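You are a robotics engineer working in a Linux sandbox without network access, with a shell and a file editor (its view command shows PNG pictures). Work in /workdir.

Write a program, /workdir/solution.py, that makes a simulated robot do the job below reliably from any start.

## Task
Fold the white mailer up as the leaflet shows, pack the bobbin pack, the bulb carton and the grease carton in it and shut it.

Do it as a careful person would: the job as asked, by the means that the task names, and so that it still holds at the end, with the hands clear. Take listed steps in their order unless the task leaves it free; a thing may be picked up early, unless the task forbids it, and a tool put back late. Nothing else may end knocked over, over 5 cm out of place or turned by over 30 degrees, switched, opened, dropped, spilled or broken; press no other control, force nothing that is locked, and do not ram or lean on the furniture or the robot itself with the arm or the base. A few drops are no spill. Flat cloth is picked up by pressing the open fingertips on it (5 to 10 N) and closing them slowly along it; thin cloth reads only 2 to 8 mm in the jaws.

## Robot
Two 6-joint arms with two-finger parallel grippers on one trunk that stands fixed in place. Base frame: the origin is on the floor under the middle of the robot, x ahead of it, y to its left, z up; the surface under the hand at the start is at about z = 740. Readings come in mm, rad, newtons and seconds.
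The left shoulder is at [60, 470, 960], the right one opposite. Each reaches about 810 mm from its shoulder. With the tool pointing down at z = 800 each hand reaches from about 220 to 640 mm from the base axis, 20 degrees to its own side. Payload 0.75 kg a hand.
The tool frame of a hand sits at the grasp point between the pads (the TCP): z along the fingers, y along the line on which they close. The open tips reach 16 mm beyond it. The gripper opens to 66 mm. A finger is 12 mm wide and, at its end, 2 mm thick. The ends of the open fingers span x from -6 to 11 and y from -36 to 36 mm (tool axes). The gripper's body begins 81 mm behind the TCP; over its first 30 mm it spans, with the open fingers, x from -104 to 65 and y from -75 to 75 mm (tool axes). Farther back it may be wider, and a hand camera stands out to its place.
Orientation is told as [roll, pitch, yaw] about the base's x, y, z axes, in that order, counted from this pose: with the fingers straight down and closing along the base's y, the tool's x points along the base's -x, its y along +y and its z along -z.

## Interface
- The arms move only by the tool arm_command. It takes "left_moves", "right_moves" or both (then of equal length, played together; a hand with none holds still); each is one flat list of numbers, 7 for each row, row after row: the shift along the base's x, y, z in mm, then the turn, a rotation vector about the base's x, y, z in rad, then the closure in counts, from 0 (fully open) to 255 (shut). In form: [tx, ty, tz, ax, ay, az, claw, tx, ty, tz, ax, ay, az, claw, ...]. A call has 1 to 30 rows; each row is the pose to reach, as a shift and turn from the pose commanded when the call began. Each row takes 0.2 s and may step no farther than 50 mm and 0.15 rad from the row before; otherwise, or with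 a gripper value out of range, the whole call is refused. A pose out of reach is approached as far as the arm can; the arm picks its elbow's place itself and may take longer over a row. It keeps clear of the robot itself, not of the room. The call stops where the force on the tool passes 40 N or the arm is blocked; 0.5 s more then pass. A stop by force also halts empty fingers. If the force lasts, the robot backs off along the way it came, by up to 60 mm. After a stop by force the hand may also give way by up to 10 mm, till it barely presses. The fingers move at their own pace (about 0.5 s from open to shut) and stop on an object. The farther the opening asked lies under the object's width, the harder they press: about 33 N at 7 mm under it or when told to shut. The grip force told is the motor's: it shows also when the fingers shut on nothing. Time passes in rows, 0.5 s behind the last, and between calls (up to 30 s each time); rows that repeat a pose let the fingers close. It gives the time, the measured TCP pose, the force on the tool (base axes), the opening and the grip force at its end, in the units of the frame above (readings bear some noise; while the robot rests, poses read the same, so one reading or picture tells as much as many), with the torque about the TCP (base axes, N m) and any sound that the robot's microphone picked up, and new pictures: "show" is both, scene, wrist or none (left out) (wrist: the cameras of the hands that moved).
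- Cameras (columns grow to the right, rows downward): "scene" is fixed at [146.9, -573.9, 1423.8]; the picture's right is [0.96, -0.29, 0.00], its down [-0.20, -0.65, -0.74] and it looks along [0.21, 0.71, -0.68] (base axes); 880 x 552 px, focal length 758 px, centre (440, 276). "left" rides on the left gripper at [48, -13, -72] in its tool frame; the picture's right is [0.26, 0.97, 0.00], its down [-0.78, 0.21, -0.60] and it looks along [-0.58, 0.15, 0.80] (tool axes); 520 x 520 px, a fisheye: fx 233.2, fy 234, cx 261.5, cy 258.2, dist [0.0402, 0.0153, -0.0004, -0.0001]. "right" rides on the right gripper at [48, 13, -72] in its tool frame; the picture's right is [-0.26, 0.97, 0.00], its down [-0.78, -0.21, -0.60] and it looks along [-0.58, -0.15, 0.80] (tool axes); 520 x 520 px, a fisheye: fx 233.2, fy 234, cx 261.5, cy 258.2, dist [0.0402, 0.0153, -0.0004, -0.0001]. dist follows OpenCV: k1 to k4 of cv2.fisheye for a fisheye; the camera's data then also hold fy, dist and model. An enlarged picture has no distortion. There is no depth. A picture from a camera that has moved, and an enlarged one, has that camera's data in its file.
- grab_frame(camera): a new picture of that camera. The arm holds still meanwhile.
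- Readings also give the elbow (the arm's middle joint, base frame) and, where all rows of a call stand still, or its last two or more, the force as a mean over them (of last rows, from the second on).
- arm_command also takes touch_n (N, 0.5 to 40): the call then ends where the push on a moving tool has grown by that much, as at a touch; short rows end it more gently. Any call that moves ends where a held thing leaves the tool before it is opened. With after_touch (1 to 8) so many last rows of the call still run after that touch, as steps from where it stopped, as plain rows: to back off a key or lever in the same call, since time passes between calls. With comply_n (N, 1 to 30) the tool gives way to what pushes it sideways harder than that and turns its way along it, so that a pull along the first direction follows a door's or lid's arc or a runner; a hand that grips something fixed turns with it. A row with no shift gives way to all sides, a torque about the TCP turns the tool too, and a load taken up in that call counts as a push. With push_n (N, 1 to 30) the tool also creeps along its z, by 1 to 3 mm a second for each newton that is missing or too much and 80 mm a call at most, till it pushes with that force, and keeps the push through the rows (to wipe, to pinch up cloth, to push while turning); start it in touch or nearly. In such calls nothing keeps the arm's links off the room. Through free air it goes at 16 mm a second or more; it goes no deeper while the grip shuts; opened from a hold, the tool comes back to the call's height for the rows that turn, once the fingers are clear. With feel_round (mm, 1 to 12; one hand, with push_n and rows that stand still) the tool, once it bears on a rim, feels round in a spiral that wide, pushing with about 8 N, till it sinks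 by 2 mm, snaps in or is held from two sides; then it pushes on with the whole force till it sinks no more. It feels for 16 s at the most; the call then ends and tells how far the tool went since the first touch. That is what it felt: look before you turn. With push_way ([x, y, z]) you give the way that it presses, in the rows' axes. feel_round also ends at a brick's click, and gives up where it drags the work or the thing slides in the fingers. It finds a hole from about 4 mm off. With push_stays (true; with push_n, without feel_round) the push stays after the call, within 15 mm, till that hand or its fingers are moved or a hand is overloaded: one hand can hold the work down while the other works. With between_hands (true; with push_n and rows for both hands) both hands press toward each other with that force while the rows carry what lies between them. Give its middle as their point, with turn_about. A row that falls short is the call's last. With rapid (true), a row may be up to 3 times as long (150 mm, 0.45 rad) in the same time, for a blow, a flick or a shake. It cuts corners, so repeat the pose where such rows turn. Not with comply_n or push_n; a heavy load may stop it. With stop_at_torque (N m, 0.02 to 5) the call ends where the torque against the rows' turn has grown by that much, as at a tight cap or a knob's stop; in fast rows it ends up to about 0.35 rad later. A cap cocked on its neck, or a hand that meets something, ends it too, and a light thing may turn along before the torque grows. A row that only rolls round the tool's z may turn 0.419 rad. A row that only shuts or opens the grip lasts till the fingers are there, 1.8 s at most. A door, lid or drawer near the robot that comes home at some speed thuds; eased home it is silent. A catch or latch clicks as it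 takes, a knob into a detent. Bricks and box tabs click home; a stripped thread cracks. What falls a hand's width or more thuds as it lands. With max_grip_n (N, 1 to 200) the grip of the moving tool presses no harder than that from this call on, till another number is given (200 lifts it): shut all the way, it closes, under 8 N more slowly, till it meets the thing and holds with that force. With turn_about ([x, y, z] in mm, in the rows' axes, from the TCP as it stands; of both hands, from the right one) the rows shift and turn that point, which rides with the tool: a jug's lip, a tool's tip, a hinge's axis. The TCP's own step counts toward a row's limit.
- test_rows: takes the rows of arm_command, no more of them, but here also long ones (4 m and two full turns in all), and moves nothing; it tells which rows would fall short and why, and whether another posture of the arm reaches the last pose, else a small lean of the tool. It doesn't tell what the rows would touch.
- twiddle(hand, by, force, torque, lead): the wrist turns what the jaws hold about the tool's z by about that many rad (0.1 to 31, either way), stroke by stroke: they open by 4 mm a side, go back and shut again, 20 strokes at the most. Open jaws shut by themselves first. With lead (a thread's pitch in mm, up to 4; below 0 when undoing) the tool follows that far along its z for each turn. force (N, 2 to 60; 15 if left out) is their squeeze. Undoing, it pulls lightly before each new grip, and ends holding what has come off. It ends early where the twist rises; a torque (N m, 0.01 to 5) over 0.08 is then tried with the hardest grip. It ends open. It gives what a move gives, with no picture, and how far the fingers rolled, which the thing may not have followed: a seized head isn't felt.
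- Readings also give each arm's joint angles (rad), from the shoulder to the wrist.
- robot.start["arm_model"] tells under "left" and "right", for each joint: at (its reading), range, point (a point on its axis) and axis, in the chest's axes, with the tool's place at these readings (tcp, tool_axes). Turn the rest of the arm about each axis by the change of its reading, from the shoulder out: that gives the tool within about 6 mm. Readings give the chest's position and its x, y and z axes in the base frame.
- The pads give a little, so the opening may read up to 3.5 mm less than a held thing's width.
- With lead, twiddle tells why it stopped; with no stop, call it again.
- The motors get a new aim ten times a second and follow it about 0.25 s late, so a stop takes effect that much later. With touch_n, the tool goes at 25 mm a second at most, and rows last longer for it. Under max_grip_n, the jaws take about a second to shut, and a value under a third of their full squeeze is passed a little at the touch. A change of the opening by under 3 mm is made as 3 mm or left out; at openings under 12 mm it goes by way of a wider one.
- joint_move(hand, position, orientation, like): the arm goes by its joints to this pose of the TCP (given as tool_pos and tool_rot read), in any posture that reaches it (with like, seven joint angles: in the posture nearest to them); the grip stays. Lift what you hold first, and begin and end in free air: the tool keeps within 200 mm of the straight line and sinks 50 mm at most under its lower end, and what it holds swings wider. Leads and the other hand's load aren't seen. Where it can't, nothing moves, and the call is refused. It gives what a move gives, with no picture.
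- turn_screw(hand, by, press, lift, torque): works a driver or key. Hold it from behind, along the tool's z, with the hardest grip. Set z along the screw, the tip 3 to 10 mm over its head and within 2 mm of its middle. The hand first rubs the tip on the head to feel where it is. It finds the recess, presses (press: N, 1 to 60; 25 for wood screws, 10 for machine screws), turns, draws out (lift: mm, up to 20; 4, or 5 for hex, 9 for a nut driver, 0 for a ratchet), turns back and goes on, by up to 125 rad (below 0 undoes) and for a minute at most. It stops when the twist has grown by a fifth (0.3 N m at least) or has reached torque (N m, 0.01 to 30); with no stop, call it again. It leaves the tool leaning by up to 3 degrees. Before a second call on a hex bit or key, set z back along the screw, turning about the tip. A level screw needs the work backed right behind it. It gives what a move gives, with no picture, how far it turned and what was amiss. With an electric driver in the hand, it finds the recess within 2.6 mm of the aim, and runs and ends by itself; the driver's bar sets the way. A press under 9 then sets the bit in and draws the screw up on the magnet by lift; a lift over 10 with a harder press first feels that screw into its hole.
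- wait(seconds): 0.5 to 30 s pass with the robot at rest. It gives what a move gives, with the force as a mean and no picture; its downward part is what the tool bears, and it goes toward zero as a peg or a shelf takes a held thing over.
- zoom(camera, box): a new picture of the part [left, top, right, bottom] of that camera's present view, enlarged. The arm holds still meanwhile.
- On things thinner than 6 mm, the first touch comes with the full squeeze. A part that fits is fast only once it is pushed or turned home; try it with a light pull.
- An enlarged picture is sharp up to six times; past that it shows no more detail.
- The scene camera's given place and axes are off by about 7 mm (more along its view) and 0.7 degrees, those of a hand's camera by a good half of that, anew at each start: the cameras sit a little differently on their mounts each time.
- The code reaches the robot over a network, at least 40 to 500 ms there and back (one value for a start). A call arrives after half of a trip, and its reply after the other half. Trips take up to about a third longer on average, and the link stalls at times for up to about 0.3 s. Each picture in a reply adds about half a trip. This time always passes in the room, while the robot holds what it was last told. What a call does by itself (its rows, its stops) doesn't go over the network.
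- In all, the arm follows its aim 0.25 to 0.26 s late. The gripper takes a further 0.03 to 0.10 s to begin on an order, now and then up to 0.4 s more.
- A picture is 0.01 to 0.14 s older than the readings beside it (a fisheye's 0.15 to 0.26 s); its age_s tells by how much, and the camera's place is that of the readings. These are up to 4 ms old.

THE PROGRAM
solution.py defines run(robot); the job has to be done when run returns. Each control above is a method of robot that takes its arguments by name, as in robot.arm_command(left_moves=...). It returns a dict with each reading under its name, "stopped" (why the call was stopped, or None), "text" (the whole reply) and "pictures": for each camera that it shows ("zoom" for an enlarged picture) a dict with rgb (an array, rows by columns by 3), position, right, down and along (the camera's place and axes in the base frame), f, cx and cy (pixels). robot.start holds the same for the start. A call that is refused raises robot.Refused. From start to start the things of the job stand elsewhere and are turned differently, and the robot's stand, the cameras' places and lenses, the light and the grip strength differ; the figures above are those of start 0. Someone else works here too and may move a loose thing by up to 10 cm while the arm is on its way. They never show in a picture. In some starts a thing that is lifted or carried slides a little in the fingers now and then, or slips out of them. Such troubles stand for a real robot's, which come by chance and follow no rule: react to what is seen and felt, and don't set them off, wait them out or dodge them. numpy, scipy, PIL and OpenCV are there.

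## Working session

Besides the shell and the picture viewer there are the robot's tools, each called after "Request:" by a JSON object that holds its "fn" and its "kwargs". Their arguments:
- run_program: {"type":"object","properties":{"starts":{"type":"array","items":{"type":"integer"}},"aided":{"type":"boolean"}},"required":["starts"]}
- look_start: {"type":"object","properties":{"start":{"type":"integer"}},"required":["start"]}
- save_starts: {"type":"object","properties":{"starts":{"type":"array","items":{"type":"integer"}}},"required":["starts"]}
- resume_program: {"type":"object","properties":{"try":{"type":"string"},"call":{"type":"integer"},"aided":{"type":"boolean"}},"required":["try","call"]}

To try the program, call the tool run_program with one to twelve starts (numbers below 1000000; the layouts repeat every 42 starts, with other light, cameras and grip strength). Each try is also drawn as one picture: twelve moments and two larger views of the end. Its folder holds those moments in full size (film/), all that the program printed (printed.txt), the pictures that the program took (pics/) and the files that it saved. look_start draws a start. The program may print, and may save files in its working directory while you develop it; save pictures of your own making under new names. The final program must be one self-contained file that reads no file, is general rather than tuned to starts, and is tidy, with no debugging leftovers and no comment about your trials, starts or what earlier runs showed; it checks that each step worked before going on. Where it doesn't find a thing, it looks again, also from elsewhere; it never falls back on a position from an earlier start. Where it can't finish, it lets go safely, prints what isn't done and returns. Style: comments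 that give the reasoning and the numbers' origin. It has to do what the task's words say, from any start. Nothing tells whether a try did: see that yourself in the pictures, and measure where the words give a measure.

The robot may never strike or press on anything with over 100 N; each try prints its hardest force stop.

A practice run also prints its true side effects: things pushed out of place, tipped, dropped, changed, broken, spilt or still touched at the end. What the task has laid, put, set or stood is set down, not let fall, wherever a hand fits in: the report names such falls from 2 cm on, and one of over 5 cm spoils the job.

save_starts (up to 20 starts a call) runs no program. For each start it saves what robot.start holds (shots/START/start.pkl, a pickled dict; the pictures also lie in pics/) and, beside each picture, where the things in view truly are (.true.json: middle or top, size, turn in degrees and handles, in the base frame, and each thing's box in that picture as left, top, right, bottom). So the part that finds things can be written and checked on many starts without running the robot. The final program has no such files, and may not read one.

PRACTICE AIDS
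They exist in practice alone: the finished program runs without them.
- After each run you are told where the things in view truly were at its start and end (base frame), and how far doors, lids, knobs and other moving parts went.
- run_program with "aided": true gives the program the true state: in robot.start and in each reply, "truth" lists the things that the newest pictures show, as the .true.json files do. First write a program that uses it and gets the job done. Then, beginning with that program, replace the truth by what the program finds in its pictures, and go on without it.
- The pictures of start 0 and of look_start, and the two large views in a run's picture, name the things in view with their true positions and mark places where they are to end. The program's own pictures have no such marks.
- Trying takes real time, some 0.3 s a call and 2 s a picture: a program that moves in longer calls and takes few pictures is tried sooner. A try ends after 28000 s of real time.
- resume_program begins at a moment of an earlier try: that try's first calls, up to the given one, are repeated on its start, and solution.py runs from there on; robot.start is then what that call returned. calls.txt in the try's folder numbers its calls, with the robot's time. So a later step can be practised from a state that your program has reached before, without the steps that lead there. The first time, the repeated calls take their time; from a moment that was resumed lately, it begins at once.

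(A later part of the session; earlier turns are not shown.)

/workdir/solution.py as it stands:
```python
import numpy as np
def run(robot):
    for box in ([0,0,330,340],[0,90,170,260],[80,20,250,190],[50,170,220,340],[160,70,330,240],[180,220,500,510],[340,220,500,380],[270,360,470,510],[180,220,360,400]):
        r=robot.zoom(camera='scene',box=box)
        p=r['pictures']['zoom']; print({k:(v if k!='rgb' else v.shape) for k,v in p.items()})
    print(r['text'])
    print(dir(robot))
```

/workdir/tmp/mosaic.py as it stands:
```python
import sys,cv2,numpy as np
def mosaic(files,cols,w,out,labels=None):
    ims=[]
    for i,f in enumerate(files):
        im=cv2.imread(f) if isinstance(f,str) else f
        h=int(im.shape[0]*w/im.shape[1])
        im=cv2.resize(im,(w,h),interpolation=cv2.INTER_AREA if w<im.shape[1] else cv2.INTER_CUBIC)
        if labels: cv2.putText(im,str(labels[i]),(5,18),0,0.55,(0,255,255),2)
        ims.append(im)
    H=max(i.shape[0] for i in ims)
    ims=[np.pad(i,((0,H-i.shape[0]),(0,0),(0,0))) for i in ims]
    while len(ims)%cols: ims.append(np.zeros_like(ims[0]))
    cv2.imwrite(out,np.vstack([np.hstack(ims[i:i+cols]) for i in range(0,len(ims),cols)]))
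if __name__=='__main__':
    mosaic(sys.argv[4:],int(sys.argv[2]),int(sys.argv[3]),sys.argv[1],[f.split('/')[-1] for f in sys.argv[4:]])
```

Request:
{"fn": "run_program", "kwargs": {"starts": [1], "aided": true}}

```text
start 1: the program ran to its end; ended at 2 s after 9 calls; force stops 0; side effects: none; picture: runs/005_start1/film.png
truly, at the start (base frame, mm): white mailer middle [432.0, 214.0, 741.0], turned -96.0 degrees; bobbin pack middle [308.0, -37.0, 748.0], turned -122.0 degrees; white mailer inside top [436.0, 213.0, 743.0], turned -96.0 degrees; bulb carton middle [546.0, -110.0, 753.0], turned 42.0 degrees; grease carton middle [317.0, -123.0, 750.0], turned 116.0 degrees; white mailer right inner wall middle [415.0, 46.0, 741.0], turned to 0.0 degrees (shut 90.0, open 0.0); white mailer right wall top middle [418.0, 75.0, 741.0], turned to 0.0 degrees (shut 90.0, open 0.0); white mailer right front ear middle [343.0, 119.0, 741.0], turned to -0.0 degrees (shut 90.0, open 0.0); white mailer right outer wall middle [421.0, 104.0, 741.0], turned to -0.0 degrees (shut 90.0, open 0.0); white mailer front wall middle [352.0, 222.0, 741.0], turned to 0.0 degrees (shut 90.0, open 0.0); white mailer left front ear middle [364.0, 325.0, 741.0], turned to -0.0 degrees (shut 90.0, open 0.0); white mailer left outer wall middle [443.0, 323.0, 741.0], turned to -0.0 degrees (shut 90.0, open 0.0); white mailer right back ear middle [501.0, 103.0, 741.0], turned to 0.0 degrees (shut 90.0, open 0.0); white mailer left wall top middle [446.0, 353.0, 741.0], turned to 0.0 degrees (shut 90.0, open 0.0); white mailer left inner wall middle [449.0, 382.0, 741.0], turned to 0.0 degrees (shut 90.0, open 0.0); white mailer back wall middle [512.0, 206.0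, 741.0], turned to -0.0 degrees (shut 90.0, open 0.0)
truly, at the end (base frame, mm): white mailer middle [432.0, 214.0, 741.0], turned -96.0 degrees; bobbin pack middle [308.0, -37.0, 748.0], turned -122.0 degrees; white mailer inside top [436.0, 213.0, 743.0], turned -96.0 degrees; bulb carton middle [546.0, -110.0, 753.0], turned 42.0 degrees; grease carton middle [317.0, -123.0, 750.0], turned 116.0 degrees; white mailer right inner wall middle [415.0, 46.0, 741.0], turned to 0.0 degrees (shut 90.0, open 0.0); white mailer right wall top middle [418.0, 75.0, 741.0], turned to 0.0 degrees (shut 90.0, open 0.0); white mailer right front ear middle [343.0, 119.0, 741.0], turned to -0.0 degrees (shut 90.0, open 0.0); white mailer right outer wall middle [421.0, 104.0, 741.0], turned to -0.0 degrees (shut 90.0, open 0.0); white mailer front wall middle [352.0, 222.0, 741.0], turned to 0.0 degrees (shut 90.0, open 0.0); white mailer left front ear middle [364.0, 325.0, 741.0], turned to -0.0 degrees (shut 90.0, open 0.0); white mailer left outer wall middle [443.0, 323.0, 741.0], turned to -0.0 degrees (shut 90.0, open 0.0); white mailer right back ear middle [501.0, 103.0, 741.0], turned to 0.0 degrees (shut 90.0, open 0.0); white mailer left wall top middle [446.0, 353.0, 741.0], turned to 0.0 degrees (shut 90.0, open 0.0); white mailer left inner wall middle [449.0, 382.0, 741.0], turned to 0.0 degrees (shut 90.0, open 0.0); white mailer back wall middle [512.0, 206.0, 741.0], turned to -0.0 degrees (shut 90.0, open 0.0)
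truly, parts that move: white mailer right inner wall turns from 90 (shut) to 0 (open) degrees: 0 at the start, 0 to 0 on the way, 0 at the end; white mailer right wall top turns from 90 (shut) to 0 (open) degrees: 0 at the start, 0 to 0 on the way, 0 at the end; white mailer right front ear turns from 90 (shut) to 0 (open) degrees: -0 at the start, -0 to -0 on the way, -0 at the end; white mailer right outer wall turns from 90 (shut) to 0 (open) degrees: -0 at the start, -0 to -0 on the way, -0 at the end; white mailer front wall turns from 90 (shut) to 0 (open) degrees: 0 at the start, 0 to 0 on the way, 0 at the end; white mailer left front ear turns from 90 (shut) to 0 (open) degrees: -0 at the start, -0 to -0 on the way, -0 at the end; white mailer left outer wall turns from 90 (shut) to 0 (open) degrees: -0 at the start, -0 to -0 on the way, -0 at the end; white mailer right back ear turns from 90 (shut) to 0 (open) degrees: 0 at the start, 0 to 0 on the way, 0 at the end
.9807, -0.1954,  0.    ]), 'down': array([-0.1547,  0.7765, -0.6108]), 'along': array([ 0.1194, -0.599 , -0.7918]), 'f': 2239.4, 'cx': 1428.7, 'cy': 604.0, 'age_s': 0.051, 'rgb': (552, 880, 3)}
{'position': array([ 276.1,  676.5, 1522.1]), 'right': array([-0.9807, -0.1954,  0.    ]), 'down': array([-0.1547,  0.7765, -0.6108]), 'along': array([ 0.1194, -0.599 , -0.7918]), 'f': 2239.4, 'cx': 1332.9, 'cy': 831.2, 'age_s': 0.052, 'rgb': (552, 880, 3)}
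{'position': array([ 276.1,  676.5, 1522.1]), 'right': array([-0.9807, -0.1954,  0.    ]), 'down': array([-0.1547,  0.7765, -0.6108]), 'along': array([ 0.1194, -0.599 , -0.7918]), 'f': 2239.4, 'cx': 1428.7, 'cy': 344.2, 'age_s': 0.073, 'rgb': (552, 880, 3)}
{'position': array([ 276.1,  676.5, 1522.1]), 'right': array([-0.9807, -0.1954,  0.    ]), 'down': array([-0.1547,  0.7765, -0.6108]), 'along': array([ 0.1194, -0.599 , -0.7918]), 'f': 2239.4, 'cx': 1073.2, 'cy': 668.9, 'age_s': 0.073, 'rgb': (552, 880, 3)}
{'position': array([ 276.1,  676.5, 1522.1]), 'right': array([-0.9807, -0.1954,  0.    ]), 'down': array([-0.1547,  0.7765, -0.6108]), 'along': array([ 0.1194, -0.599 , -0.7918]), 'f': 1312.7, 'cx': 630.3, 'cy': 106.6, 'age_s': 0.064, 'rgb': (552, 880, 3)}
{'position': array([ 276.1,  676.5, 1522.1]), 'right': array([-0.9807, -0.1954,  0.    ]), 'down': array([-0.1547,  0.7765, -0.6108]), 'along': array([ 0.1194, -0.599 , -0.7918]), 'f': 2379.3, 'cx': 509.0, 'cy': 193.2, 'age_s': 0.065, 'rgb': (552, 880, 3)}
{'position': array([ 276.1,  676.5, 1522.1]), 'right': array([-0.9807, -0.1954,  0.    ]), 'down': array([-0.1547,  0.7765, -0.6108]), 'along': array([ 0.1194, -0.599 , -0.7918]), 'f': 2537.9, 'cx': 697.6, 'cy': -309.1, 'age_s': 0.076, 'rgb': (552, 880, 3)}
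{'position': array([ 276.1,  676.5, 1522.1]), 'right': array([-0.9807, -0.1954,  0.    ]), 'down': array([-0.1547,  0.7765, -0.6108]), 'along': array([ 0.1194, -0.599 , -0.7918]), 'f': 2114.9, 'cx': 961.3, 'cy': 171.7, 'age_s': 0.097, 'rgb': (552, 880, 3)}
3.07 times; it has an f, cx and cy of its own
['Refused', '__class__', '__delattr__', '__dict__', '__dir__', '__doc__', '__eq__', '__firstlineno__', '__format__', '__ge__', '__getattr__', '__getattribute__', '__getstate__', '__gt__', '__hash__', '__init__', '__init_subclass__', '__le__', '__lt__', '__module__', '__ne__', '__new__', '__reduce__', '__reduce_ex__', '__repr__', '__setattr__', '__sizeof__', '__static_attributes__', '__str__', '__subclasshook__', '__weakref__', '_answer', '_n', 'start']
```

```bash
cd /workdir; ls -R runs/005_start1; cat runs/005_start1/calls.txt; python3 - <<'E'
import json,pickle
for i in range(20,46):
    T={}
    for c in ('scene','left','right'):
        for t in json.load(open(f'/workdir/shots/{i}/pics/000_{c}.true.json'))['things']: T[t['name']]=t
    s=pickle.load(open(f'/workdir/shots/{i}/start.pkl','rb'))
    print(i,s['pictures']['scene']['position'],round(s['pictures']['scene']['f']),[ (t.get('centre')[:2],t['yaw']) for n,t in sorted(T.items(),reverse=True) if 'size' in t and 'centre' in t])
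E
```

```text
runs/005_start1:
calls.txt
film
film.png
pics
printed.txt
solution.py

runs/005_start1/film:
00_0s.png
01_0s.png
02_0s.png
03_0s.png
04_0s.png
05_0s.png
06_2s.png
07_2s.png
08_2s.png
09_2s.png
10_2s.png
11_2s.png

runs/005_start1/pics:
000_left.json
000_left.png
000_right.json
000_right.png
000_scene.json
000_scene.png
001_zoom.json
001_zoom.png
002_zoom.json
002_zoom.png
003_zoom.json
003_zoom.png
004_zoom.json
004_zoom.png
005_zoom.json
005_zoom.png
006_zoom.json
006_zoom.png
007_zoom.json
007_zoom.png
008_zoom.json
008_zoom.png
009_zoom.json
009_zoom.png
1 0.1 s zoom
2 0.3 s zoom
3 0.5 s zoom
4 0.7 s zoom
5 0.9 s zoom
6 1.1 s zoom
7 1.3 s zoom
8 1.5 s zoom
9 1.8 s zoom
20 [  20.4 1139.  1518.2] 758 [([413.0, 266.0], -93.0), ([454.0, -61.0], 59.0), ([464.0, 18.0], -118.0), ([307.0, -29.0], 68.0)]
21 [ 266.   808.4 1384.6] 611 [([367.0, 243.0], -69.0), ([447.0, -188.0], 47.0), ([532.0, -39.0], 160.0), ([389.0, -91.0], 42.0)]
22 [-146.8 1333.  1867.9] 758 [([353.0, 249.0], -87.0), ([319.0, -56.0], -114.0), ([450.0, -40.0], -44.0), ([461.0, 51.0], 43.0)]
23 [ 289.4  661.7 1513.7] 636 [([350.0, 103.0], -63.0), ([318.0, -195.0], -103.0), ([469.0, -217.0], -131.0), ([561.0, -25.0], 104.0)]
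24 [ 329.2 -619.9 1362.1] 732 [([351.0, 172.0], -110.0), ([443.0, -190.0], 130.0), ([353.0, -120.0], 103.0), ([508.0, -62.0], 144.0)]
25 [ 298.   831.6 1361.4] 692 [([357.0, 223.0], -88.0), ([426.0, -132.0], 8.0), ([442.0, -22.0], -161.0), ([328.0, -225.0], -170.0)]
26 [ 122.7  887.1 1711.7] 758 [([363.0, 170.0], -126.0), ([462.0, -115.0], 95.0), ([310.0, -175.0], -121.0), ([547.0, -197.0], 146.0)]
27 [  72.5 -915.9 1531.1] 758 [([361.0, 107.0], -87.0), ([517.0, -123.0], 111.0), ([431.0, -185.0], 161.0), ([309.0, -142.0], 90.0)]
28 [ 123.6 -653.8 1684.2] 496 [([402.0, 322.0], -100.0), ([495.0, -37.0], -9.0), ([294.0, 31.0], -112.0), ([405.0, 59.0], -158.0)]
29 [  88.  1092.3 1590.1] 758 [([448.0, 202.0], -163.0), ([283.0, -185.0], 7.0), ([460.0, -124.0], -33.0), ([334.0, -93.0], -80.0)]
30 [  40.3  779.2 1368.4] 730 [([350.0, 214.0], -76.0), ([454.0, -134.0], -124.0), ([472.0, -35.0], 45.0), ([334.0, -58.0], 115.0)]
31 [ 101.2  747.6 1377.9] 758 [([393.0, 93.0], 4.0), ([301.0, -217.0], -140.0), ([413.0, -56.0], -113.0), ([312.0, -118.0], -94.0)]
32 [ 121.5 -371.9 1574.8] 665 [([345.0, 169.0], -76.0), ([477.0, -107.0], -6.0), ([363.0, -64.0], -87.0), ([325.0, -146.0], -74.0)]
33 [ -10.8 -491.2 1910.2] 758 [([388.0, 215.0], -81.0), ([525.0, -84.0], 161.0), ([397.0, -116.0], 169.0), ([548.0, -233.0], 20.0)]
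34 [ 294.   761.2 1328.6] 603 [([300.0, 137.0], -80.0), ([501.0, -293.0], -66.0), ([300.0, -140.0], 118.0), ([437.0, -135.0], -49.0)]
35 [ 136.6  653.8 1441.4] 640 [([378.0, 144.0], -121.0), ([526.0, -184.0], -94.0), ([392.0, -75.0], -169.0), ([306.0, -113.0], -66.0)]
36 [ 298.5  811.5 1374.1] 685 [([435.0, 228.0], -148.0), ([589.0, -132.0], 13.0), ([324.0, -190.0], -64.0), ([334.0, -81.0], 15.0)]
37 [ 222.1  804.6 1437.6] 749 [([402.0, 243.0], -81.0), ([430.0, -166.0], 166.0), ([425.0, -38.0], 119.0), ([308.0, -141.0], -13.0)]
38 [ 215.5 1220.3 1617. ] 758 [([418.0, 329.0], -56.0), ([400.0, -59.0], 175.0), ([636.0, 122.0], -63.0), ([352.0, 38.0], 165.0)]
39 [ 120.9  727.5 1356. ] 758 [([320.0, 115.0], -90.0), ([324.0, -195.0], -52.0), ([423.0, -125.0], 169.0), ([511.0, -94.0], -104.0)]
40 [ 305.9  812.3 1378.8] 671 [([390.0, 159.0], 12.0), ([425.0, -123.0], -65.0), ([468.0, -200.0], -63.0), ([303.0, -163.0], 25.0)]
41 [  -76.9 -1036.   2032.4] 758 [([313.0, 87.0], -92.0), ([601.0, -137.0], -173.0), ([443.0, -172.0], 154.0), ([524.0, -64.0], -11.0)]
42 [ -546.6 -1393.4  2143.6] 758 [([300.0, 117.0], -119.0), ([455.0, -222.0], 88.0), ([467.0, -135.0], -125.0), ([345.0, -160.0], 141.0)]
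43 [ 392.9  770.3 1433.8] 721 [([432.0, 214.0], -96.0), ([317.0, -123.0], 116.0), ([546.0, -110.0], 42.0), ([308.0, -37.0], -122.0)]
44 [  24.  -728.2 1774.9] 758 [([372.0, 147.0], -65.0), ([362.0, -211.0], 34.0), ([556.0, -64.0], 0.0), ([322.0, -96.0], 156.0)]
45 [-245.7 1465.4 1682.9] 758 [([432.0, 289.0], -109.0), ([428.0, -44.0], -49.0), ([613.0, -46.0], 23.0), ([311.0, -22.0], -13.0)]
```

View /workdir/runs/005_start1/pics/001_zoom.png

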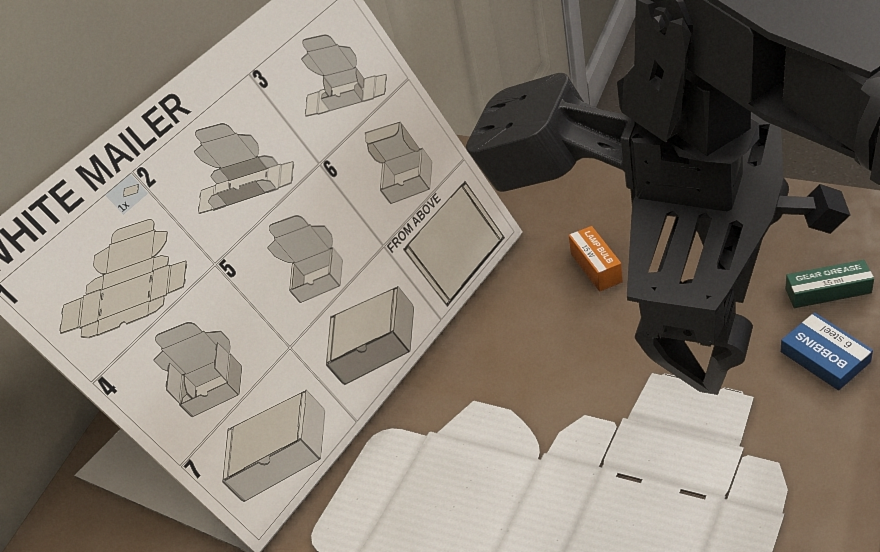

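View /workdir/runs/005_start1/pics/003_zoom.png

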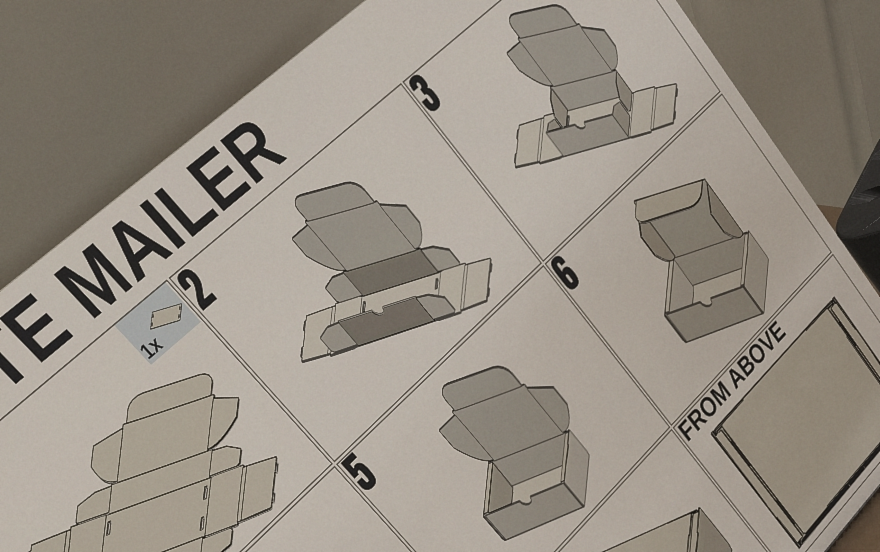

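View /workdir/runs/005_start1/pics/004_zoom.png

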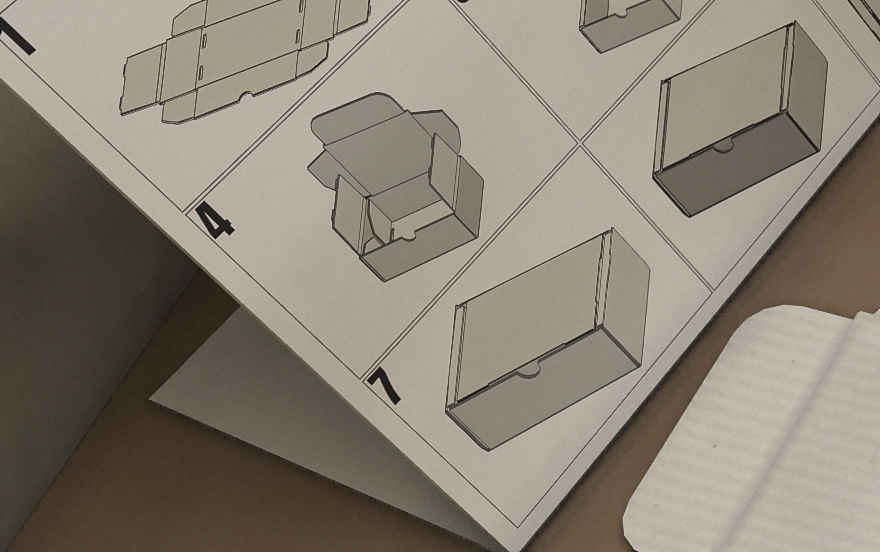

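View /workdir/runs/005_start1/pics/006_zoom.png

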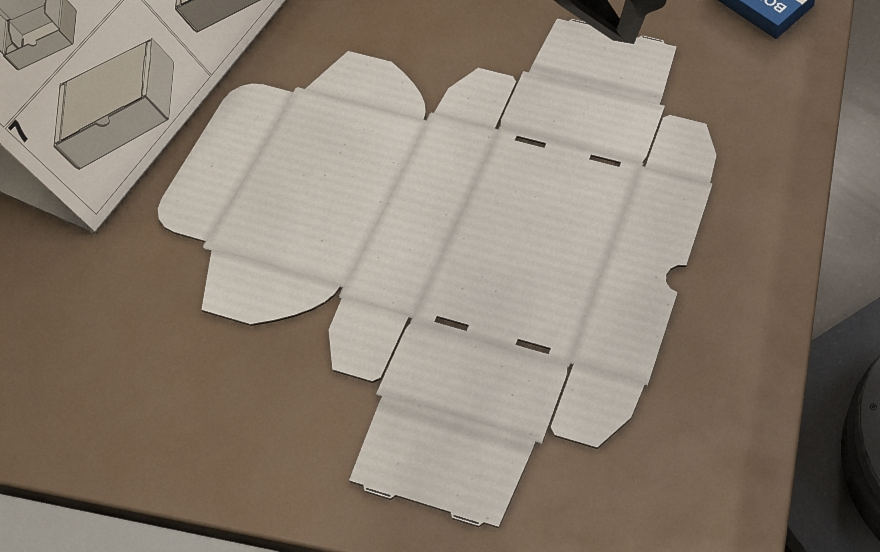

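```bash
cd /workdir; cat > tmp/geo.py <<'E'
import json,pickle,numpy as np,collections
A=collections.defaultdict(lambda:collections.defaultdict(list))
for i in range(46):
    T={}
    for c in ('scene','left','right'):
        for t in json.load(open(f'/workdir/shots/{i}/pics/000_{c}.true.json'))['things']: T[t['name']]=t
    m=T['white mailer']; a=np.radians(m['yaw']); R=np.array([[np.cos(a),-np.sin(a),0],[np.sin(a),np.cos(a),0],[0,0,1]]); o=np.array(m['centre'])-[0,0,m['centre'][2]-740]
    for n,t in T.items():
        if n.startswith('white') or n.startswith('goal'):
            for k in ('centre','pivot','top'):
                if k in t: A[n][k].append(R.T@(np.array(t[k])-o))
            if 'handles' in t: A[n]['h'].append(R.T@(np.array(t['handles'][0])-o))
            if 'axis' in t: A[n]['axis'].append(R.T@np.array(t['axis']))
            if 'shut_open' in t: A[n]['so'].append(t['shut_open'])
        elif 'carton' not in n and 'bobbin' not in n: print(n,t)
for n in sorted(A):
    print(n,{k:(np.round(np.mean(v,0),1).tolist()) for k,v in A[n].items()},len(A[n]['centre']))
E
python3 tmp/geo.py; cat > tmp/rect.py <<'E'
import json,cv2,numpy as np
def rect(png,o,yaw,z,x0,x1,y0,y1,s):
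    c=json.load(open(png[:-3]+'json')); im=cv2.imread(png)
    a=np.radians(yaw); X,Y=np.meshgrid(np.arange(x0,x1,1/s),np.arange(y1,y0,-1/s))
    P=np.stack([o[0]+X*np.cos(a)-Y*np.sin(a),o[1]+X*np.sin(a)+Y*np.cos(a),X*0+z],-1)-c['position']
    d=P@c['along']; u=P@c['right']/d*c['f']+c['cx']; v=P@c['down']/d*c['f']+c['cy']
    return cv2.remap(im,u.astype('f4'),v.astype('f4'),cv2.INTER_CUBIC)
if __name__=='__main__':
    cv2.imwrite('tmp/r.png',rect('runs/005_start1/pics/006_zoom.png',(432,214),-96,742,-220,220,-140,290,3))
E
python3 tmp/rect.py
```

```text
white mailer {'centre': [0.0, 0.0, 1.0]} 46
white mailer back wall {'centre': [-0.1, 80.8, 1.0], 'pivot': [-0.0, 54.0, 1.0], 'axis': [1.0, 0.0, 0.0], 'so': [90.0, 0.0]} 46
white mailer front wall {'centre': [-0.1, -80.2, 1.0], 'pivot': [0.0, -53.9, 1.0], 'axis': [-1.0, -0.0, 0.0], 'so': [90.0, 0.0]} 42
white mailer inside {'top': [-0.0, 4.0, 3.0]} 0
white mailer left back ear {'centre': [-103.6, 79.1, 1.0], 'pivot': [-80.1, 81.1, 1.0], 'h': [-122.0, 75.0, 1.0], 'axis': [-0.0, 1.0, 0.0], 'so': [90.0, 0.0]} 42
white mailer left front ear {'centre': [-103.6, -79.3, 1.0], 'pivot': [-79.9, -81.4, 1.0], 'h': [-122.0, -75.3, 1.0], 'axis': [-0.0, 1.0, 0.0], 'so': [90.0, 0.0]} 38
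white mailer left inner wall {'centre': [-169.2, -0.2, 1.0], 'pivot': [-143.2, -0.2, 1.0], 'h': [-187.6, -0.2, 1.0], 'axis': [-0.0, 1.0, 0.0], 'so': [90.0, 0.0]} 26
white mailer left lid wing {'centre': [-91.7, 160.1, 1.0], 'pivot': [-72.4, 157.6, 1.0], 'h': [-108.5, 171.6, 1.0], 'axis': [-0.0, 1.0, 0.0], 'so': [90.0, 0.0]} 22
white mailer left outer wall {'centre': [-110.0, -0.1, 1.0], 'pivot': [-83.4, -0.1, 1.0], 'axis': [-0.0, 1.0, 0.0], 'so': [90.0, 0.0]} 44
white mailer left wall top {'centre': [-140.0, -0.2, 1.0], 'pivot': [-136.4, -0.1, 1.0], 'axis': [-0.0, 1.0, 0.0], 'so': [90.0, 0.0]} 40
white mailer lid {'centre': [-0.4, 159.4, 1.0], 'pivot': [-0.2, 107.0, 1.0], 'axis': [1.0, 0.0, 0.0], 'so': [90.0, 0.0]} 28
white mailer right back ear {'centre': [103.3, 79.3, 1.0], 'pivot': [79.9, 81.3, 1.0], 'h': [121.9, 75.3, 1.0], 'axis': [0.0, -1.0, 0.0], 'so': [90.0, 0.0]} 36
white mailer right front ear {'centre': [103.5, -79.1, 1.0], 'pivot': [79.8, -81.1, 1.0], 'h': [121.8, -75.2, 1.0], 'axis': [-0.0, -1.0, 0.0], 'so': [90.0, 0.0]} 26
white mailer right inner wall {'centre': [169.1, 0.0, 1.0], 'pivot': [143.1, 0.1, 1.0], 'h': [187.4, 0.1, 1.0], 'axis': [0.0, -1.0, 0.0], 'so': [90.0, 0.0]} 27
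white mailer right lid wing {'centre': [91.3, 160.3, 1.0], 'pivot': [72.1, 157.7, 1.0], 'h': [108.0, 171.8, 1.0], 'axis': [-0.0, -1.0, 0.0], 'so': [90.0, 0.0]} 12
white mailer right outer wall {'centre': [110.0, 0.2, 1.0], 'pivot': [83.2, 0.1, 1.0], 'axis': [0.0, -1.0, 0.0], 'so': [90.0, 0.0]} 39
white mailer right wall top {'centre': [139.8, 0.1, 1.0], 'pivot': [136.4, -0.0, 1.0], 'axis': [0.0, -1.0, 0.0], 'so': [90.0, 0.0]} 29
white mailer tuck flap {'centre': [-0.4, 234.6, 1.0], 'pivot': [-0.4, 211.5, 1.0], 'h': [-0.4, 249.9, 1.0], 'axis': [1.0, -0.0, 0.0], 'so': [90.0, 0.0]} 9
```

View /workdir/tmp/r.png

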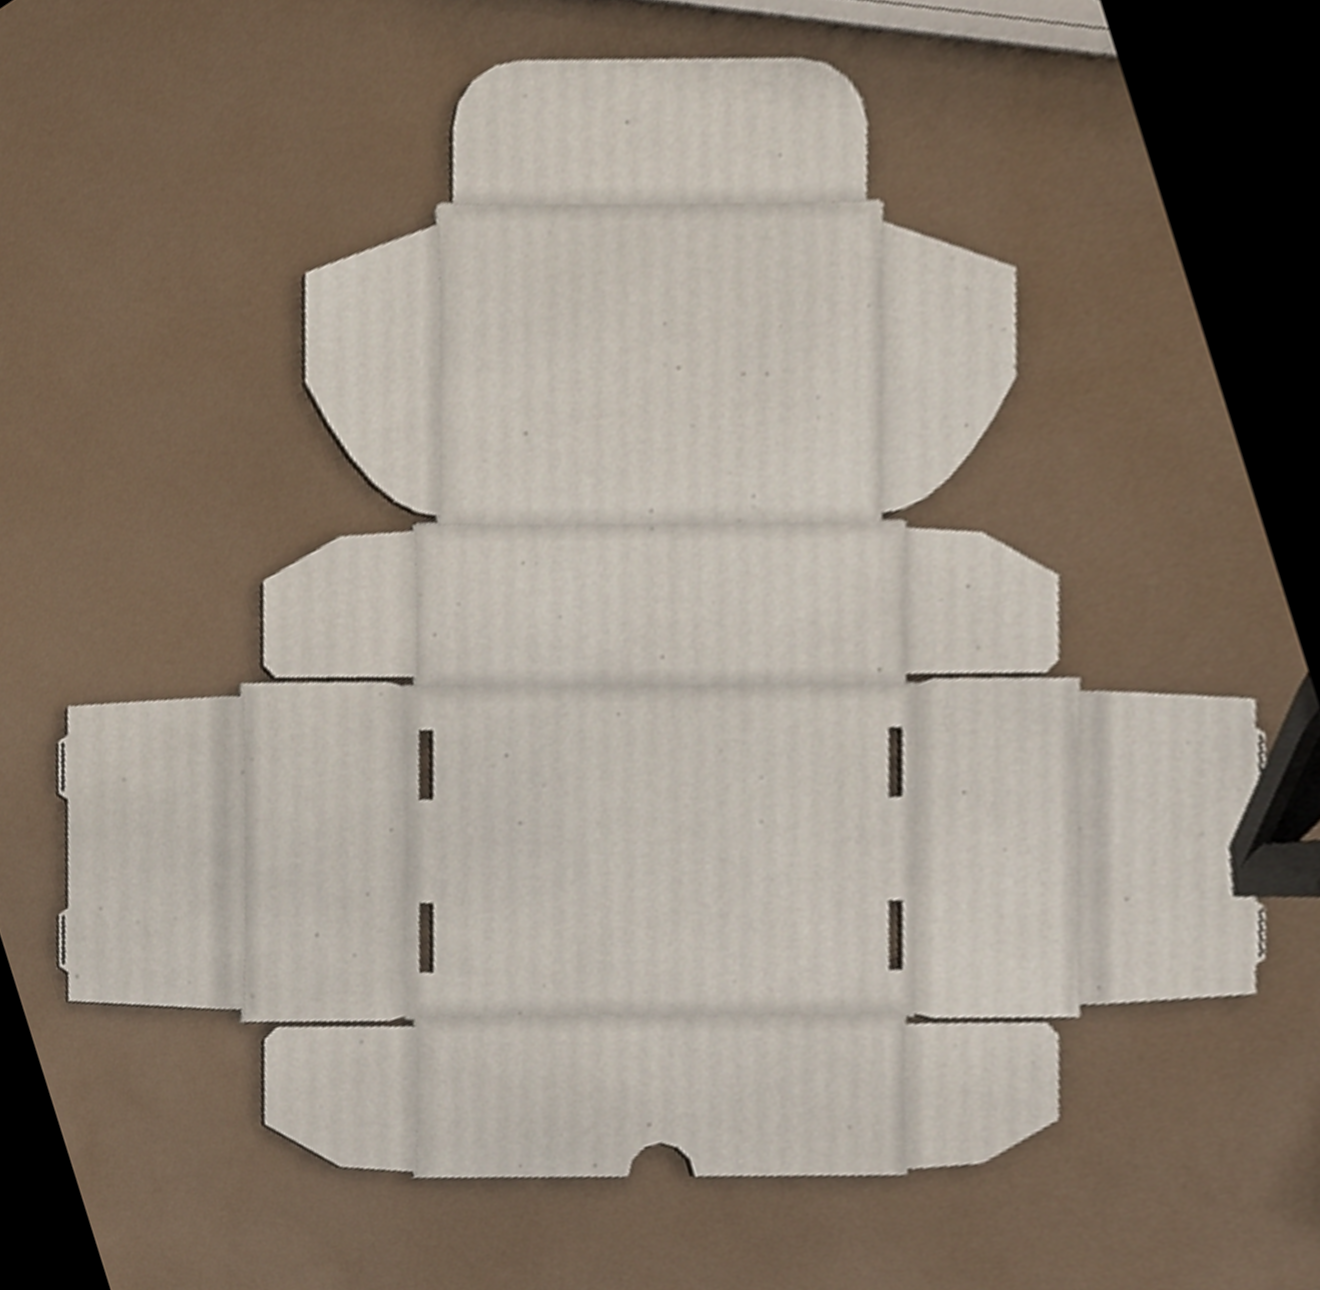

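```bash
cd /workdir; mkdir -p dev; cat > dev/base0.py <<'E'
import numpy as np, cv2, pickle
from scipy.spatial.transform import Rotation as Rot
np.set_printoptions(precision=3, suppress=True, linewidth=160)
R0=np.diag([-1.,1,-1])
def rpy(r): return Rot.from_euler('xyz',r).as_matrix()@R0
def rv(v): return Rot.from_rotvec(v).as_matrix()
def lg(R): return Rot.from_matrix(R).as_rotvec()
class Rig:
    def __init__(s,robot):
        s.r=robot; s.last=robot.start; s.log=[robot.start]
        s.cmd={h:s.meas(h) for h in('left','right')}; s.claw={'left':0,'right':0}
    def meas(s,h): return np.array(s.last[h+'_tool_pos'],float),rpy(s.last[h+'_tool_rot'])
    def go(s,left=None,right=None,step=40,astep=.13,hold=0,**kw):
        T={h:t for h,t in(('left',left),('right',right)) if t is not None}
        n=1
        for h,t in T.items():
            p,R=s.cmd[h]; n=max(n,int(np.ceil(np.linalg.norm(t[0]-p)/step)),int(np.ceil(np.linalg.norm(lg(t[1]@R.T))/astep)))
        a={}
        for h,t in T.items():
            p,R=s.cmd[h]; d=np.array(t[0])-p; w=lg(t[1]@R.T)
            if len(t)>2: s.claw[h]=t[2]
            a[h+'_moves']=[float(x) for i in list(range(1,n+1))+[n]*hold for x in (*(d*i/n),*(w*i/n),s.claw[h])]
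        s.last=s.r.arm_command(**a,**kw); s.log.append(s.last)
        for h,t in T.items():
            s.cmd[h]=(np.array(t[0],float),t[1]); p,R=s.meas(h)
            print(h,'cmd',s.cmd[h][0],'err',p-t[0],np.degrees(lg(R@t[1].T)),'F',s.last[h+'_wrist_force'],s.last['stopped'])
        return s.last
E
cat > dev/e1.py <<'E'
def run(robot):
    g=Rig(robot)
    A=np.array
    r=g.go(left=(A([400.,200,900]),rpy([0,0,0])),show='both'); print(r['text'])
    for k,(rr,c) in enumerate([([0,0,0],0),([0,0,0],255),([0,0,np.pi/2],255),([0,0,np.pi/2],128),([0,0,np.pi/2],0)]):
        r=g.go(left=(A([400.,230,900]),rpy(rr),c),hold=3,show='wrist')
        robot.zoom(camera='scene',box=[250,60,600,400])
    g.go(left=(A([400.,230,780]),rpy([0,0,0]),255))
    r=g.go(left=(A([400.,230,730]),rpy([0,0,0]),255),touch_n=3,step=5,show='both'); print(r['text'])
    for i in range(3):
        r=robot.arm_command(left_moves=[0,0,0,0,0,0,255]*3); print(r['left_tool_pos'],r['left_wrist_force'])
    for i in range(6):
        r=robot.arm_command(left_moves=[0,0,-3,0,0,0,255]*3); print(r['left_tool_pos'],r['left_tool_rot'],r['left_wrist_force'])
    for i in range(10):
        r=robot.arm_command(left_moves=[0,0,3,0,0,0,255]*3); print(r['left_tool_pos'],r['left_tool_rot'],r['left_wrist_force'])
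    print(r['truth'])
    print(robot.test_rows(left_moves=[0,0,100,0,0,0,255,600,0,100,0,0,0,255])['text'])
E
cat dev/base0.py dev/e1.py > solution.py
```

```text
(no output)
```

Request:
{"fn": "run_program", "kwargs": {"starts": [1], "aided": true}}

```text
start 1: the program ran to its end; ended at 43 s after 33 calls; force stops 0; side effects: none; picture: runs/006_start1/film.png
truly, at the start (base frame, mm): white mailer middle [432.0, 214.0, 741.0], turned -96.0 degrees; bobbin pack middle [308.0, -37.0, 748.0], turned -122.0 degrees; white mailer inside top [436.0, 213.0, 743.0], turned -96.0 degrees; bulb carton middle [546.0, -110.0, 753.0], turned 42.0 degrees; grease carton middle [317.0, -123.0, 750.0], turned 116.0 degrees; white mailer right inner wall middle [415.0, 46.0, 741.0], turned to 0.0 degrees (shut 90.0, open 0.0); white mailer right wall top middle [418.0, 75.0, 741.0], turned to 0.0 degrees (shut 90.0, open 0.0); white mailer right front ear middle [343.0, 119.0, 741.0], turned to -0.0 degrees (shut 90.0, open 0.0); white mailer right outer wall middle [421.0, 104.0, 741.0], turned to -0.0 degrees (shut 90.0, open 0.0); white mailer front wall middle [352.0, 222.0, 741.0], turned to 0.0 degrees (shut 90.0, open 0.0); white mailer left front ear middle [364.0, 325.0, 741.0], turned to -0.0 degrees (shut 90.0, open 0.0); white mailer left outer wall middle [443.0, 323.0, 741.0], turned to -0.0 degrees (shut 90.0, open 0.0); white mailer right back ear middle [501.0, 103.0, 741.0], turned to 0.0 degrees (shut 90.0, open 0.0); white mailer left wall top middle [446.0, 353.0, 741.0], turned to 0.0 degrees (shut 90.0, open 0.0); white mailer left inner wall middle [449.0, 382.0, 741.0], turned to 0.0 degrees (shut 90.0, open 0.0);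 white mailer back wall middle [512.0, 206.0, 741.0], turned to -0.0 degrees (shut 90.0, open 0.0)
truly, at the end (base frame, mm): white mailer middle [433.0, 213.0, 742.0], turned -96.0 degrees; bobbin pack middle [308.0, -37.0, 748.0], turned -122.0 degrees; white mailer inside top [437.0, 213.0, 743.0], turned -96.0 degrees; bulb carton middle [546.0, -110.0, 753.0], turned 42.0 degrees; grease carton middle [317.0, -123.0, 750.0], turned 116.0 degrees; white mailer front wall middle [353.0, 221.0, 742.0], turned to 0.0 degrees (shut 90.0, open 0.0); white mailer left front ear middle [365.0, 324.0, 742.0], turned to 0.0 degrees (shut 90.0, open 0.0); white mailer left outer wall middle [444.0, 323.0, 742.0], turned to 0.0 degrees (shut 90.0, open 0.0); white mailer right front ear middle [344.0, 118.0, 742.0], turned to 0.0 degrees (shut 90.0, open 0.0); white mailer back wall middle [513.0, 205.0, 742.0], turned to -0.0 degrees (shut 90.0, open 0.0); white mailer right outer wall middle [422.0, 104.0, 742.0], turned to 0.0 degrees (shut 90.0, open 0.0); white mailer left wall top middle [447.0, 352.0, 742.0], turned to -0.0 degrees (shut 90.0, open 0.0); white mailer left back ear middle [522.0, 308.0, 742.0], turned to 0.0 degrees (shut 90.0, open 0.0); white mailer right wall top middle [419.0, 74.0, 742.0], turned to -0.0 degrees (shut 90.0, open 0.0); white mailer left inner wall middle [450.0, 381.0, 742.0], turned to -0.0 degrees (shut 90.0, open 0.0); white mailer right back ear middle [502.0, 102.0, 742.0], turned to 0.0 degrees (shut 90.0, open 0.0)
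truly, parts that move: white mailer right inner wall turns from 90 (shut) to 0 (open) degrees: 0 at the start, 0 to 0 on the way, 0 at the end; white mailer right wall top turns from 90 (shut) to 0 (open) degrees: 0 at the start, 0 to 0 on the way, -0 at the end; white mailer right front ear turns from 90 (shut) to 0 (open) degrees: -0 at the start, -0 to -0 on the way, 0 at the end; white mailer right outer wall turns from 90 (shut) to 0 (open) degrees: -0 at the start, -0 to -0 on the way, 0 at the end; white mailer front wall turns from 90 (shut) to 0 (open) degrees: 0 at the start, 0 to 0 on the way, 0 at the end; white mailer left front ear turns from 90 (shut) to 0 (open) degrees: -0 at the start, -0 to -0 on the way, 0 at the end; white mailer left outer wall turns from 90 (shut) to 0 (open) degrees: -0 at the start, -0 to -0 on the way, 0 at the end; white mailer right back ear turns from 90 (shut) to 0 (open) degrees: 0 at the start, 0 to 0 on the way, 0 at the end
, -123.0, 750.0], 'size': [28.0, 80.0, 20.0], 'yaw': 116.0, 'tilt': 0, 'foot_top_z': [740.0, 760.0]}, {'name': 'white mailer front wall', 'centre': [353.0, 221.0, 742.0], 'moves': 'turns', 'axis': [0.1, 0.99, 0.0], 'pivot': [379.0, 219.0, 741.0], 'now': 0.0, 'shut_open': [90.0, 0.0]}, {'name': 'white mailer left front ear', 'centre': [365.0, 324.0, 742.0], 'handles': [[371.0, 342.0, 742.0]], 'moves': 'turns', 'axis': [0.99, -0.1, 0.0], 'pivot': [360.0, 301.0, 742.0], 'now': 0.0, 'shut_open': [90.0, 0.0]}, {'name': 'white mailer left outer wall', 'centre': [444.0, 323.0, 742.0], 'moves': 'turns', 'axis': [0.99, -0.1, 0.0], 'pivot': [442.0, 296.0, 742.0], 'now': 0.0, 'shut_open': [90.0, 0.0]}, {'name': 'white mailer right front ear', 'centre': [344.0, 118.0, 742.0], 'handles': [[346.0, 99.0, 742.0]], 'moves':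 'turns', 'axis': [-0.99, 0.1, 0.0], 'pivot': [344.0, 142.0, 742.0], 'now': 0.0, 'shut_open': [90.0, 0.0]}, {'name': 'white mailer back wall', 'centre': [513.0, 205.0, 742.0], 'moves': 'turns', 'axis': [-0.1, -0.99, 0.0], 'pivot': [487.0, 208.0, 742.0], 'now': -0.0, 'shut_open': [90.0, 0.0]}, {'name': 'white mailer right outer wall', 'centre': [422.0, 104.0, 742.0], 'moves': 'turns', 'axis': [-0.99, 0.1, 0.0], 'pivot': [425.0, 130.0, 742.0], 'now': 0.0, 'shut_open': [90.0, 0.0]}, {'name': 'white mailer left wall top', 'centre': [447.0, 352.0, 742.0], 'moves': 'turns', 'axis': [0.99, -0.1, 0.0], 'pivot': [447.0, 349.0, 742.0], 'now': -0.0, 'shut_open': [90.0, 0.0]}, {'name': 'white mailer left back ear', 'centre': [522.0, 308.0, 742.0], 'handles': [[520.0, 327.0, 742.0]], 'moves': 'turns', 'axis': [0.99, -0.1, 0.0], 'pivot': [522.0, 284.0, 742.0], 'now': 0.0, 'shut_open': [90.0, 0.0]}, {'name': 'white mailer right wall top', 'centre': [419.0, 74.0, 742.0], 'moves': 'turns', 'axis': [-0.99, 0.1, 0.0], 'pivot': [420.0, 78.0, 742.0], 'now': -0.0, 'shut_open': [90.0, 0.0]}, {'name': 'white mailer left inner wall', 'centre': [450.0, 381.0, 742.0], 'handles': [[452.0, 400.0, 742.0]], 'moves': 'turns', 'axis': [0.99, -0.1, 0.0], 'pivot': [448.0, 355.0, 742.0], 'now': -0.0, 'shut_open': [90.0, 0.0]}, {'name': 'white mailer right back ear', 'centre': [502.0, 102.0, 742.0], 'handles': [[496.0, 84.0, 742.0]], 'moves': 'turns', 'axis': [-0.99, 0.1, 0.0], 'pivot': [506.0, 125.0, 742.0], 'now': 0.0, 'shut_open': [90.0, 0.0]}]
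left hand would fall short: row 2 (row 2: the arm is stretched; short by 393.0 mm and 0.0 rad; no clear posture reaches the last pose from here)
```

```bash
cd /workdir; cut -c1-260 runs/006_start1/printed.txt | head -80; ls runs/006_start1/pics | grep png | tr '\n' ' '; cat runs/006_start1/calls.txt | cut -c1-100 | head -20; cd runs/006_start1/pics; python3 /workdir/tmp/mosaic.py /workdir/tmp/m.png 3 660 *zoom.png
```

```text
left cmd [400. 200. 900.] err [-1.4  3.   4. ] [-0.344 -0.401 -0.001] F [0.2, 0.1, 2.8] None
time_s: 1.6
left_tool_pos: [398.6, 203.0, 904.0]
left_tool_rot: [-0.006, -0.007, 0.0]
left_wrist_force: [0.2, 0.1, 2.8]
left_torque: [0.03, 0.08, -0.09]
left_grip_width: 66.0
left_grasp_force: 0.1
left_joint angles: [0.668, 0.335, 0.0, 1.648, 0.002, 1.152, 0.667]
left_elbow: [181.0, 373.9, 1224.0]
right_tool_pos: [337.9, -98.5, 969.4]
right_tool_rot: [-0.017, 0.012, 0.007]
right_wrist_force: [-1.8, -2.8, -1.2]
right_torque: [0.07, -0.06, 0.04]
right_grip_width: 66.0
right_grasp_force: 0.0
right_joint angles: [0.929, 0.4, 0.0, 1.318, 0.0, 1.447, 0.922]
right_elbow: [163.1, -332.0, 1212.8]
left joints allow a turn about the tool's z of: [3.665, -2.269]
chest position: [0.0, -0.1, 959.9]
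chest axes: [[1.0, 0.0, 0.0], [0.0, 1.0, 0.0], [0.0, 0.0, 1.0]]
left cmd [400. 230. 900.] err [-2.5  1.2 -4. ] [0.4   0.516 0.17 ] F [8.8, -7.5, -0.4] None
left cmd [400. 230. 900.] err [-2.8  1.4 -4. ] [0.229 0.287 0.114] F [8.3, -5.5, -0.6] None
left cmd [400. 230. 900.] err [-3.   4.2 -1.2] [ 1.606  0.396 -0.384] F [-3.6, 2.9, -1.2] None
left cmd [400. 230. 900.] err [-2.9  4.1 -1.1] [ 1.606  0.396 -0.384] F [0.0, 0.4, 0.0] None
left cmd [400. 230. 900.] err [-2.8  4.  -1.2] [ 1.605  0.281 -0.385] F [3.0, -1.7, 0.8] None
left cmd [400. 230. 780.] err [-3.2 -0.4  3.6] [-0.401 -0.286 -0.058] F [-0.8, -0.5, 2.4] None
left cmd [400. 230. 730.] err [-2.8 -0.3 28.5] [-0.574 -0.458 -0.174] F [2.2, -1.6, 1.5] stopped in row 7 (left hand): the force on the tool changed by as much as was asked; the commanded pose now lies on the row's line, as far along as the tool got
time_s: 19.4
left_tool_pos: [397.2, 229.7, 758.5]
left_tool_rot: [-0.01, -0.008, -0.003]
left_wrist_force: [2.2, -1.6, 1.5]
left_torque: [0.02, 0.07, 0.0]
left_grip_width: 0.0
left_grasp_force: 16.5
left_joint angles: [0.618, 0.564, 0.0, 1.845, 0.005, 0.719, 0.609]
left_elbow: [231.9, 348.1, 1182.1]
right_tool_pos: [338.2, -98.2, 969.8]
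right_tool_rot: [-0.017, 0.012, 0.007]
right_wrist_force: [-0.9, -1.5, 0.0]
right_torque: [0.04, -0.08, -0.02]
right_grip_width: 66.0
right_grasp_force: 0.0
right_joint angles: [0.929, 0.401, 0.0, 1.314, 0.0, 1.447, 0.922]
right_elbow: [163.1, -332.0, 1212.8]
left joints allow a turn about the tool's z of: [3.665, -2.443]
chest position: [-0.1, -0.1, 959.9]
chest axes: [[1.0, 0.0, 0.0001], [0.0, 1.0, 0.0], [-0.0001, 0.0, 1.0]]
stopped in row 7 (left hand): the force on the tool changed by as much as was asked; the commanded pose now lies on the row's line, as far along as the tool got
[397.1, 229.7, 758.6] [2.1, -1.9, 2.3]
[397.1, 229.7, 758.6] [1.8, -1.3, 1.3]
[397.1, 229.7, 758.6] [1.5, -1.8, 0.8]
[397.6, 229.3, 758.6] [-0.012, -0.012, -0.004] [-0.3, -0.2, 4.4]
[398.3, 228.7, 758.6] [-0.016, -0.018, -0.003] [-3.6, 3.3, 6.7]
[398.5, 228.7, 758.5] [-0.016, -0.016, -0.003] [-7.2, 5.3, 14.3]
[398.6, 228.6, 758.5] [-0.016, -0.018, -0.003] [-10.0, 6.6, 22.1]
[399.0, 228.5, 758.7] [-0.016, -0.018, -0.003] [-9.9, 8.1, 27.3]
[399.5, 228.1, 758.7] [-0.019, -0.021, -0.003] [-13.2, 9.7, 31.8]
[399.6, 227.8, 758.7] [-0.019, -0.021, -0.003] [-11.2, 8.1, 26.2]
[399.7, 227.7, 758.7] [-0.019, -0.021, -0.003] [-9.4, 6.7, 21.1]
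[399.6, 227.7, 758.7] [-0.019, -0.021, -0.003] [-5.7, 4.0, 14.9]
[399.6, 227.7, 758.7] [-0.018, -0.019, -0.004] [-2.8, 2.3, 8.4]
[399.5, 227.7, 758.8] [-0.018, -0.019, -0.004] [-0.5, -0.6, 3.7]
[397.7, 229.5, 758.8] [-0.011, -0.009, -0.003] [0.3, 0.3, -0.6]
[396.8, 230.0, 758.8] [-0.007, -0.004, -0.003] [2.5, -1.0, -3.3]
[395.4, 230.7, 759.6] [-0.003, 0.002, -0.003] [4.2, -2.5, -5.7]
[395.4, 231.0, 762.4] [-0.002, 0.003, -0.003] [3.6, -2.7, -5.7]
[395.0, 231.2, 764.4] [-0.002, 0.006, -0.003] [3.6, -1.8, -5.4]
[{'name': 'white mailer', 'centre': [433.0, 213.0, 742.0], 'size': [166.0, 108.0, 3.0], 'yaw': -96.0, 'tilt': 0, 'foot_top_z': [740.0, 743.0]}, {'name': 'bobbin pack', 'centre': [308.0, -37.0, 748.0], 'size': [48.0, 70.0, 17.0], 'yaw': -122.0, 'tilt': 0, 'foot
left hand would fall short: row 2 (row 2: the arm is stretched; short by 393.0 mm and 0.0 rad; no clear posture reaches the last pose from here)
000_left.png 000_right.png 000_scene.png 001_left.png 001_scene.png 002_left.png 003_zoom.png 004_left.png 005_zoom.png 006_left.png 008_zoom.png 009_left.png 010_zoom.png 011_left.png 012_zoom.png 015_left.png 015_scene.png 1 1.6 s arm_command
2 3.2 s arm_command
3 3.5 s zoom
4 5.4 s arm_command
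5 5.6 s zoom
6 9.5 s arm_command
7 9.7 s zoom
8 11.9 s arm_command
9 12.1 s zoom
10 13.8 s arm_command
11 14.0 s zoom
12 17.3 s arm_command
13 19.4 s arm_command
14 20.8 s arm_command
15 22.0 s arm_command
16 23.2 s arm_command
17 24.5 s arm_command
18 25.7 s arm_command
19 26.9 s arm_command
20 28.2 s arm_command
```

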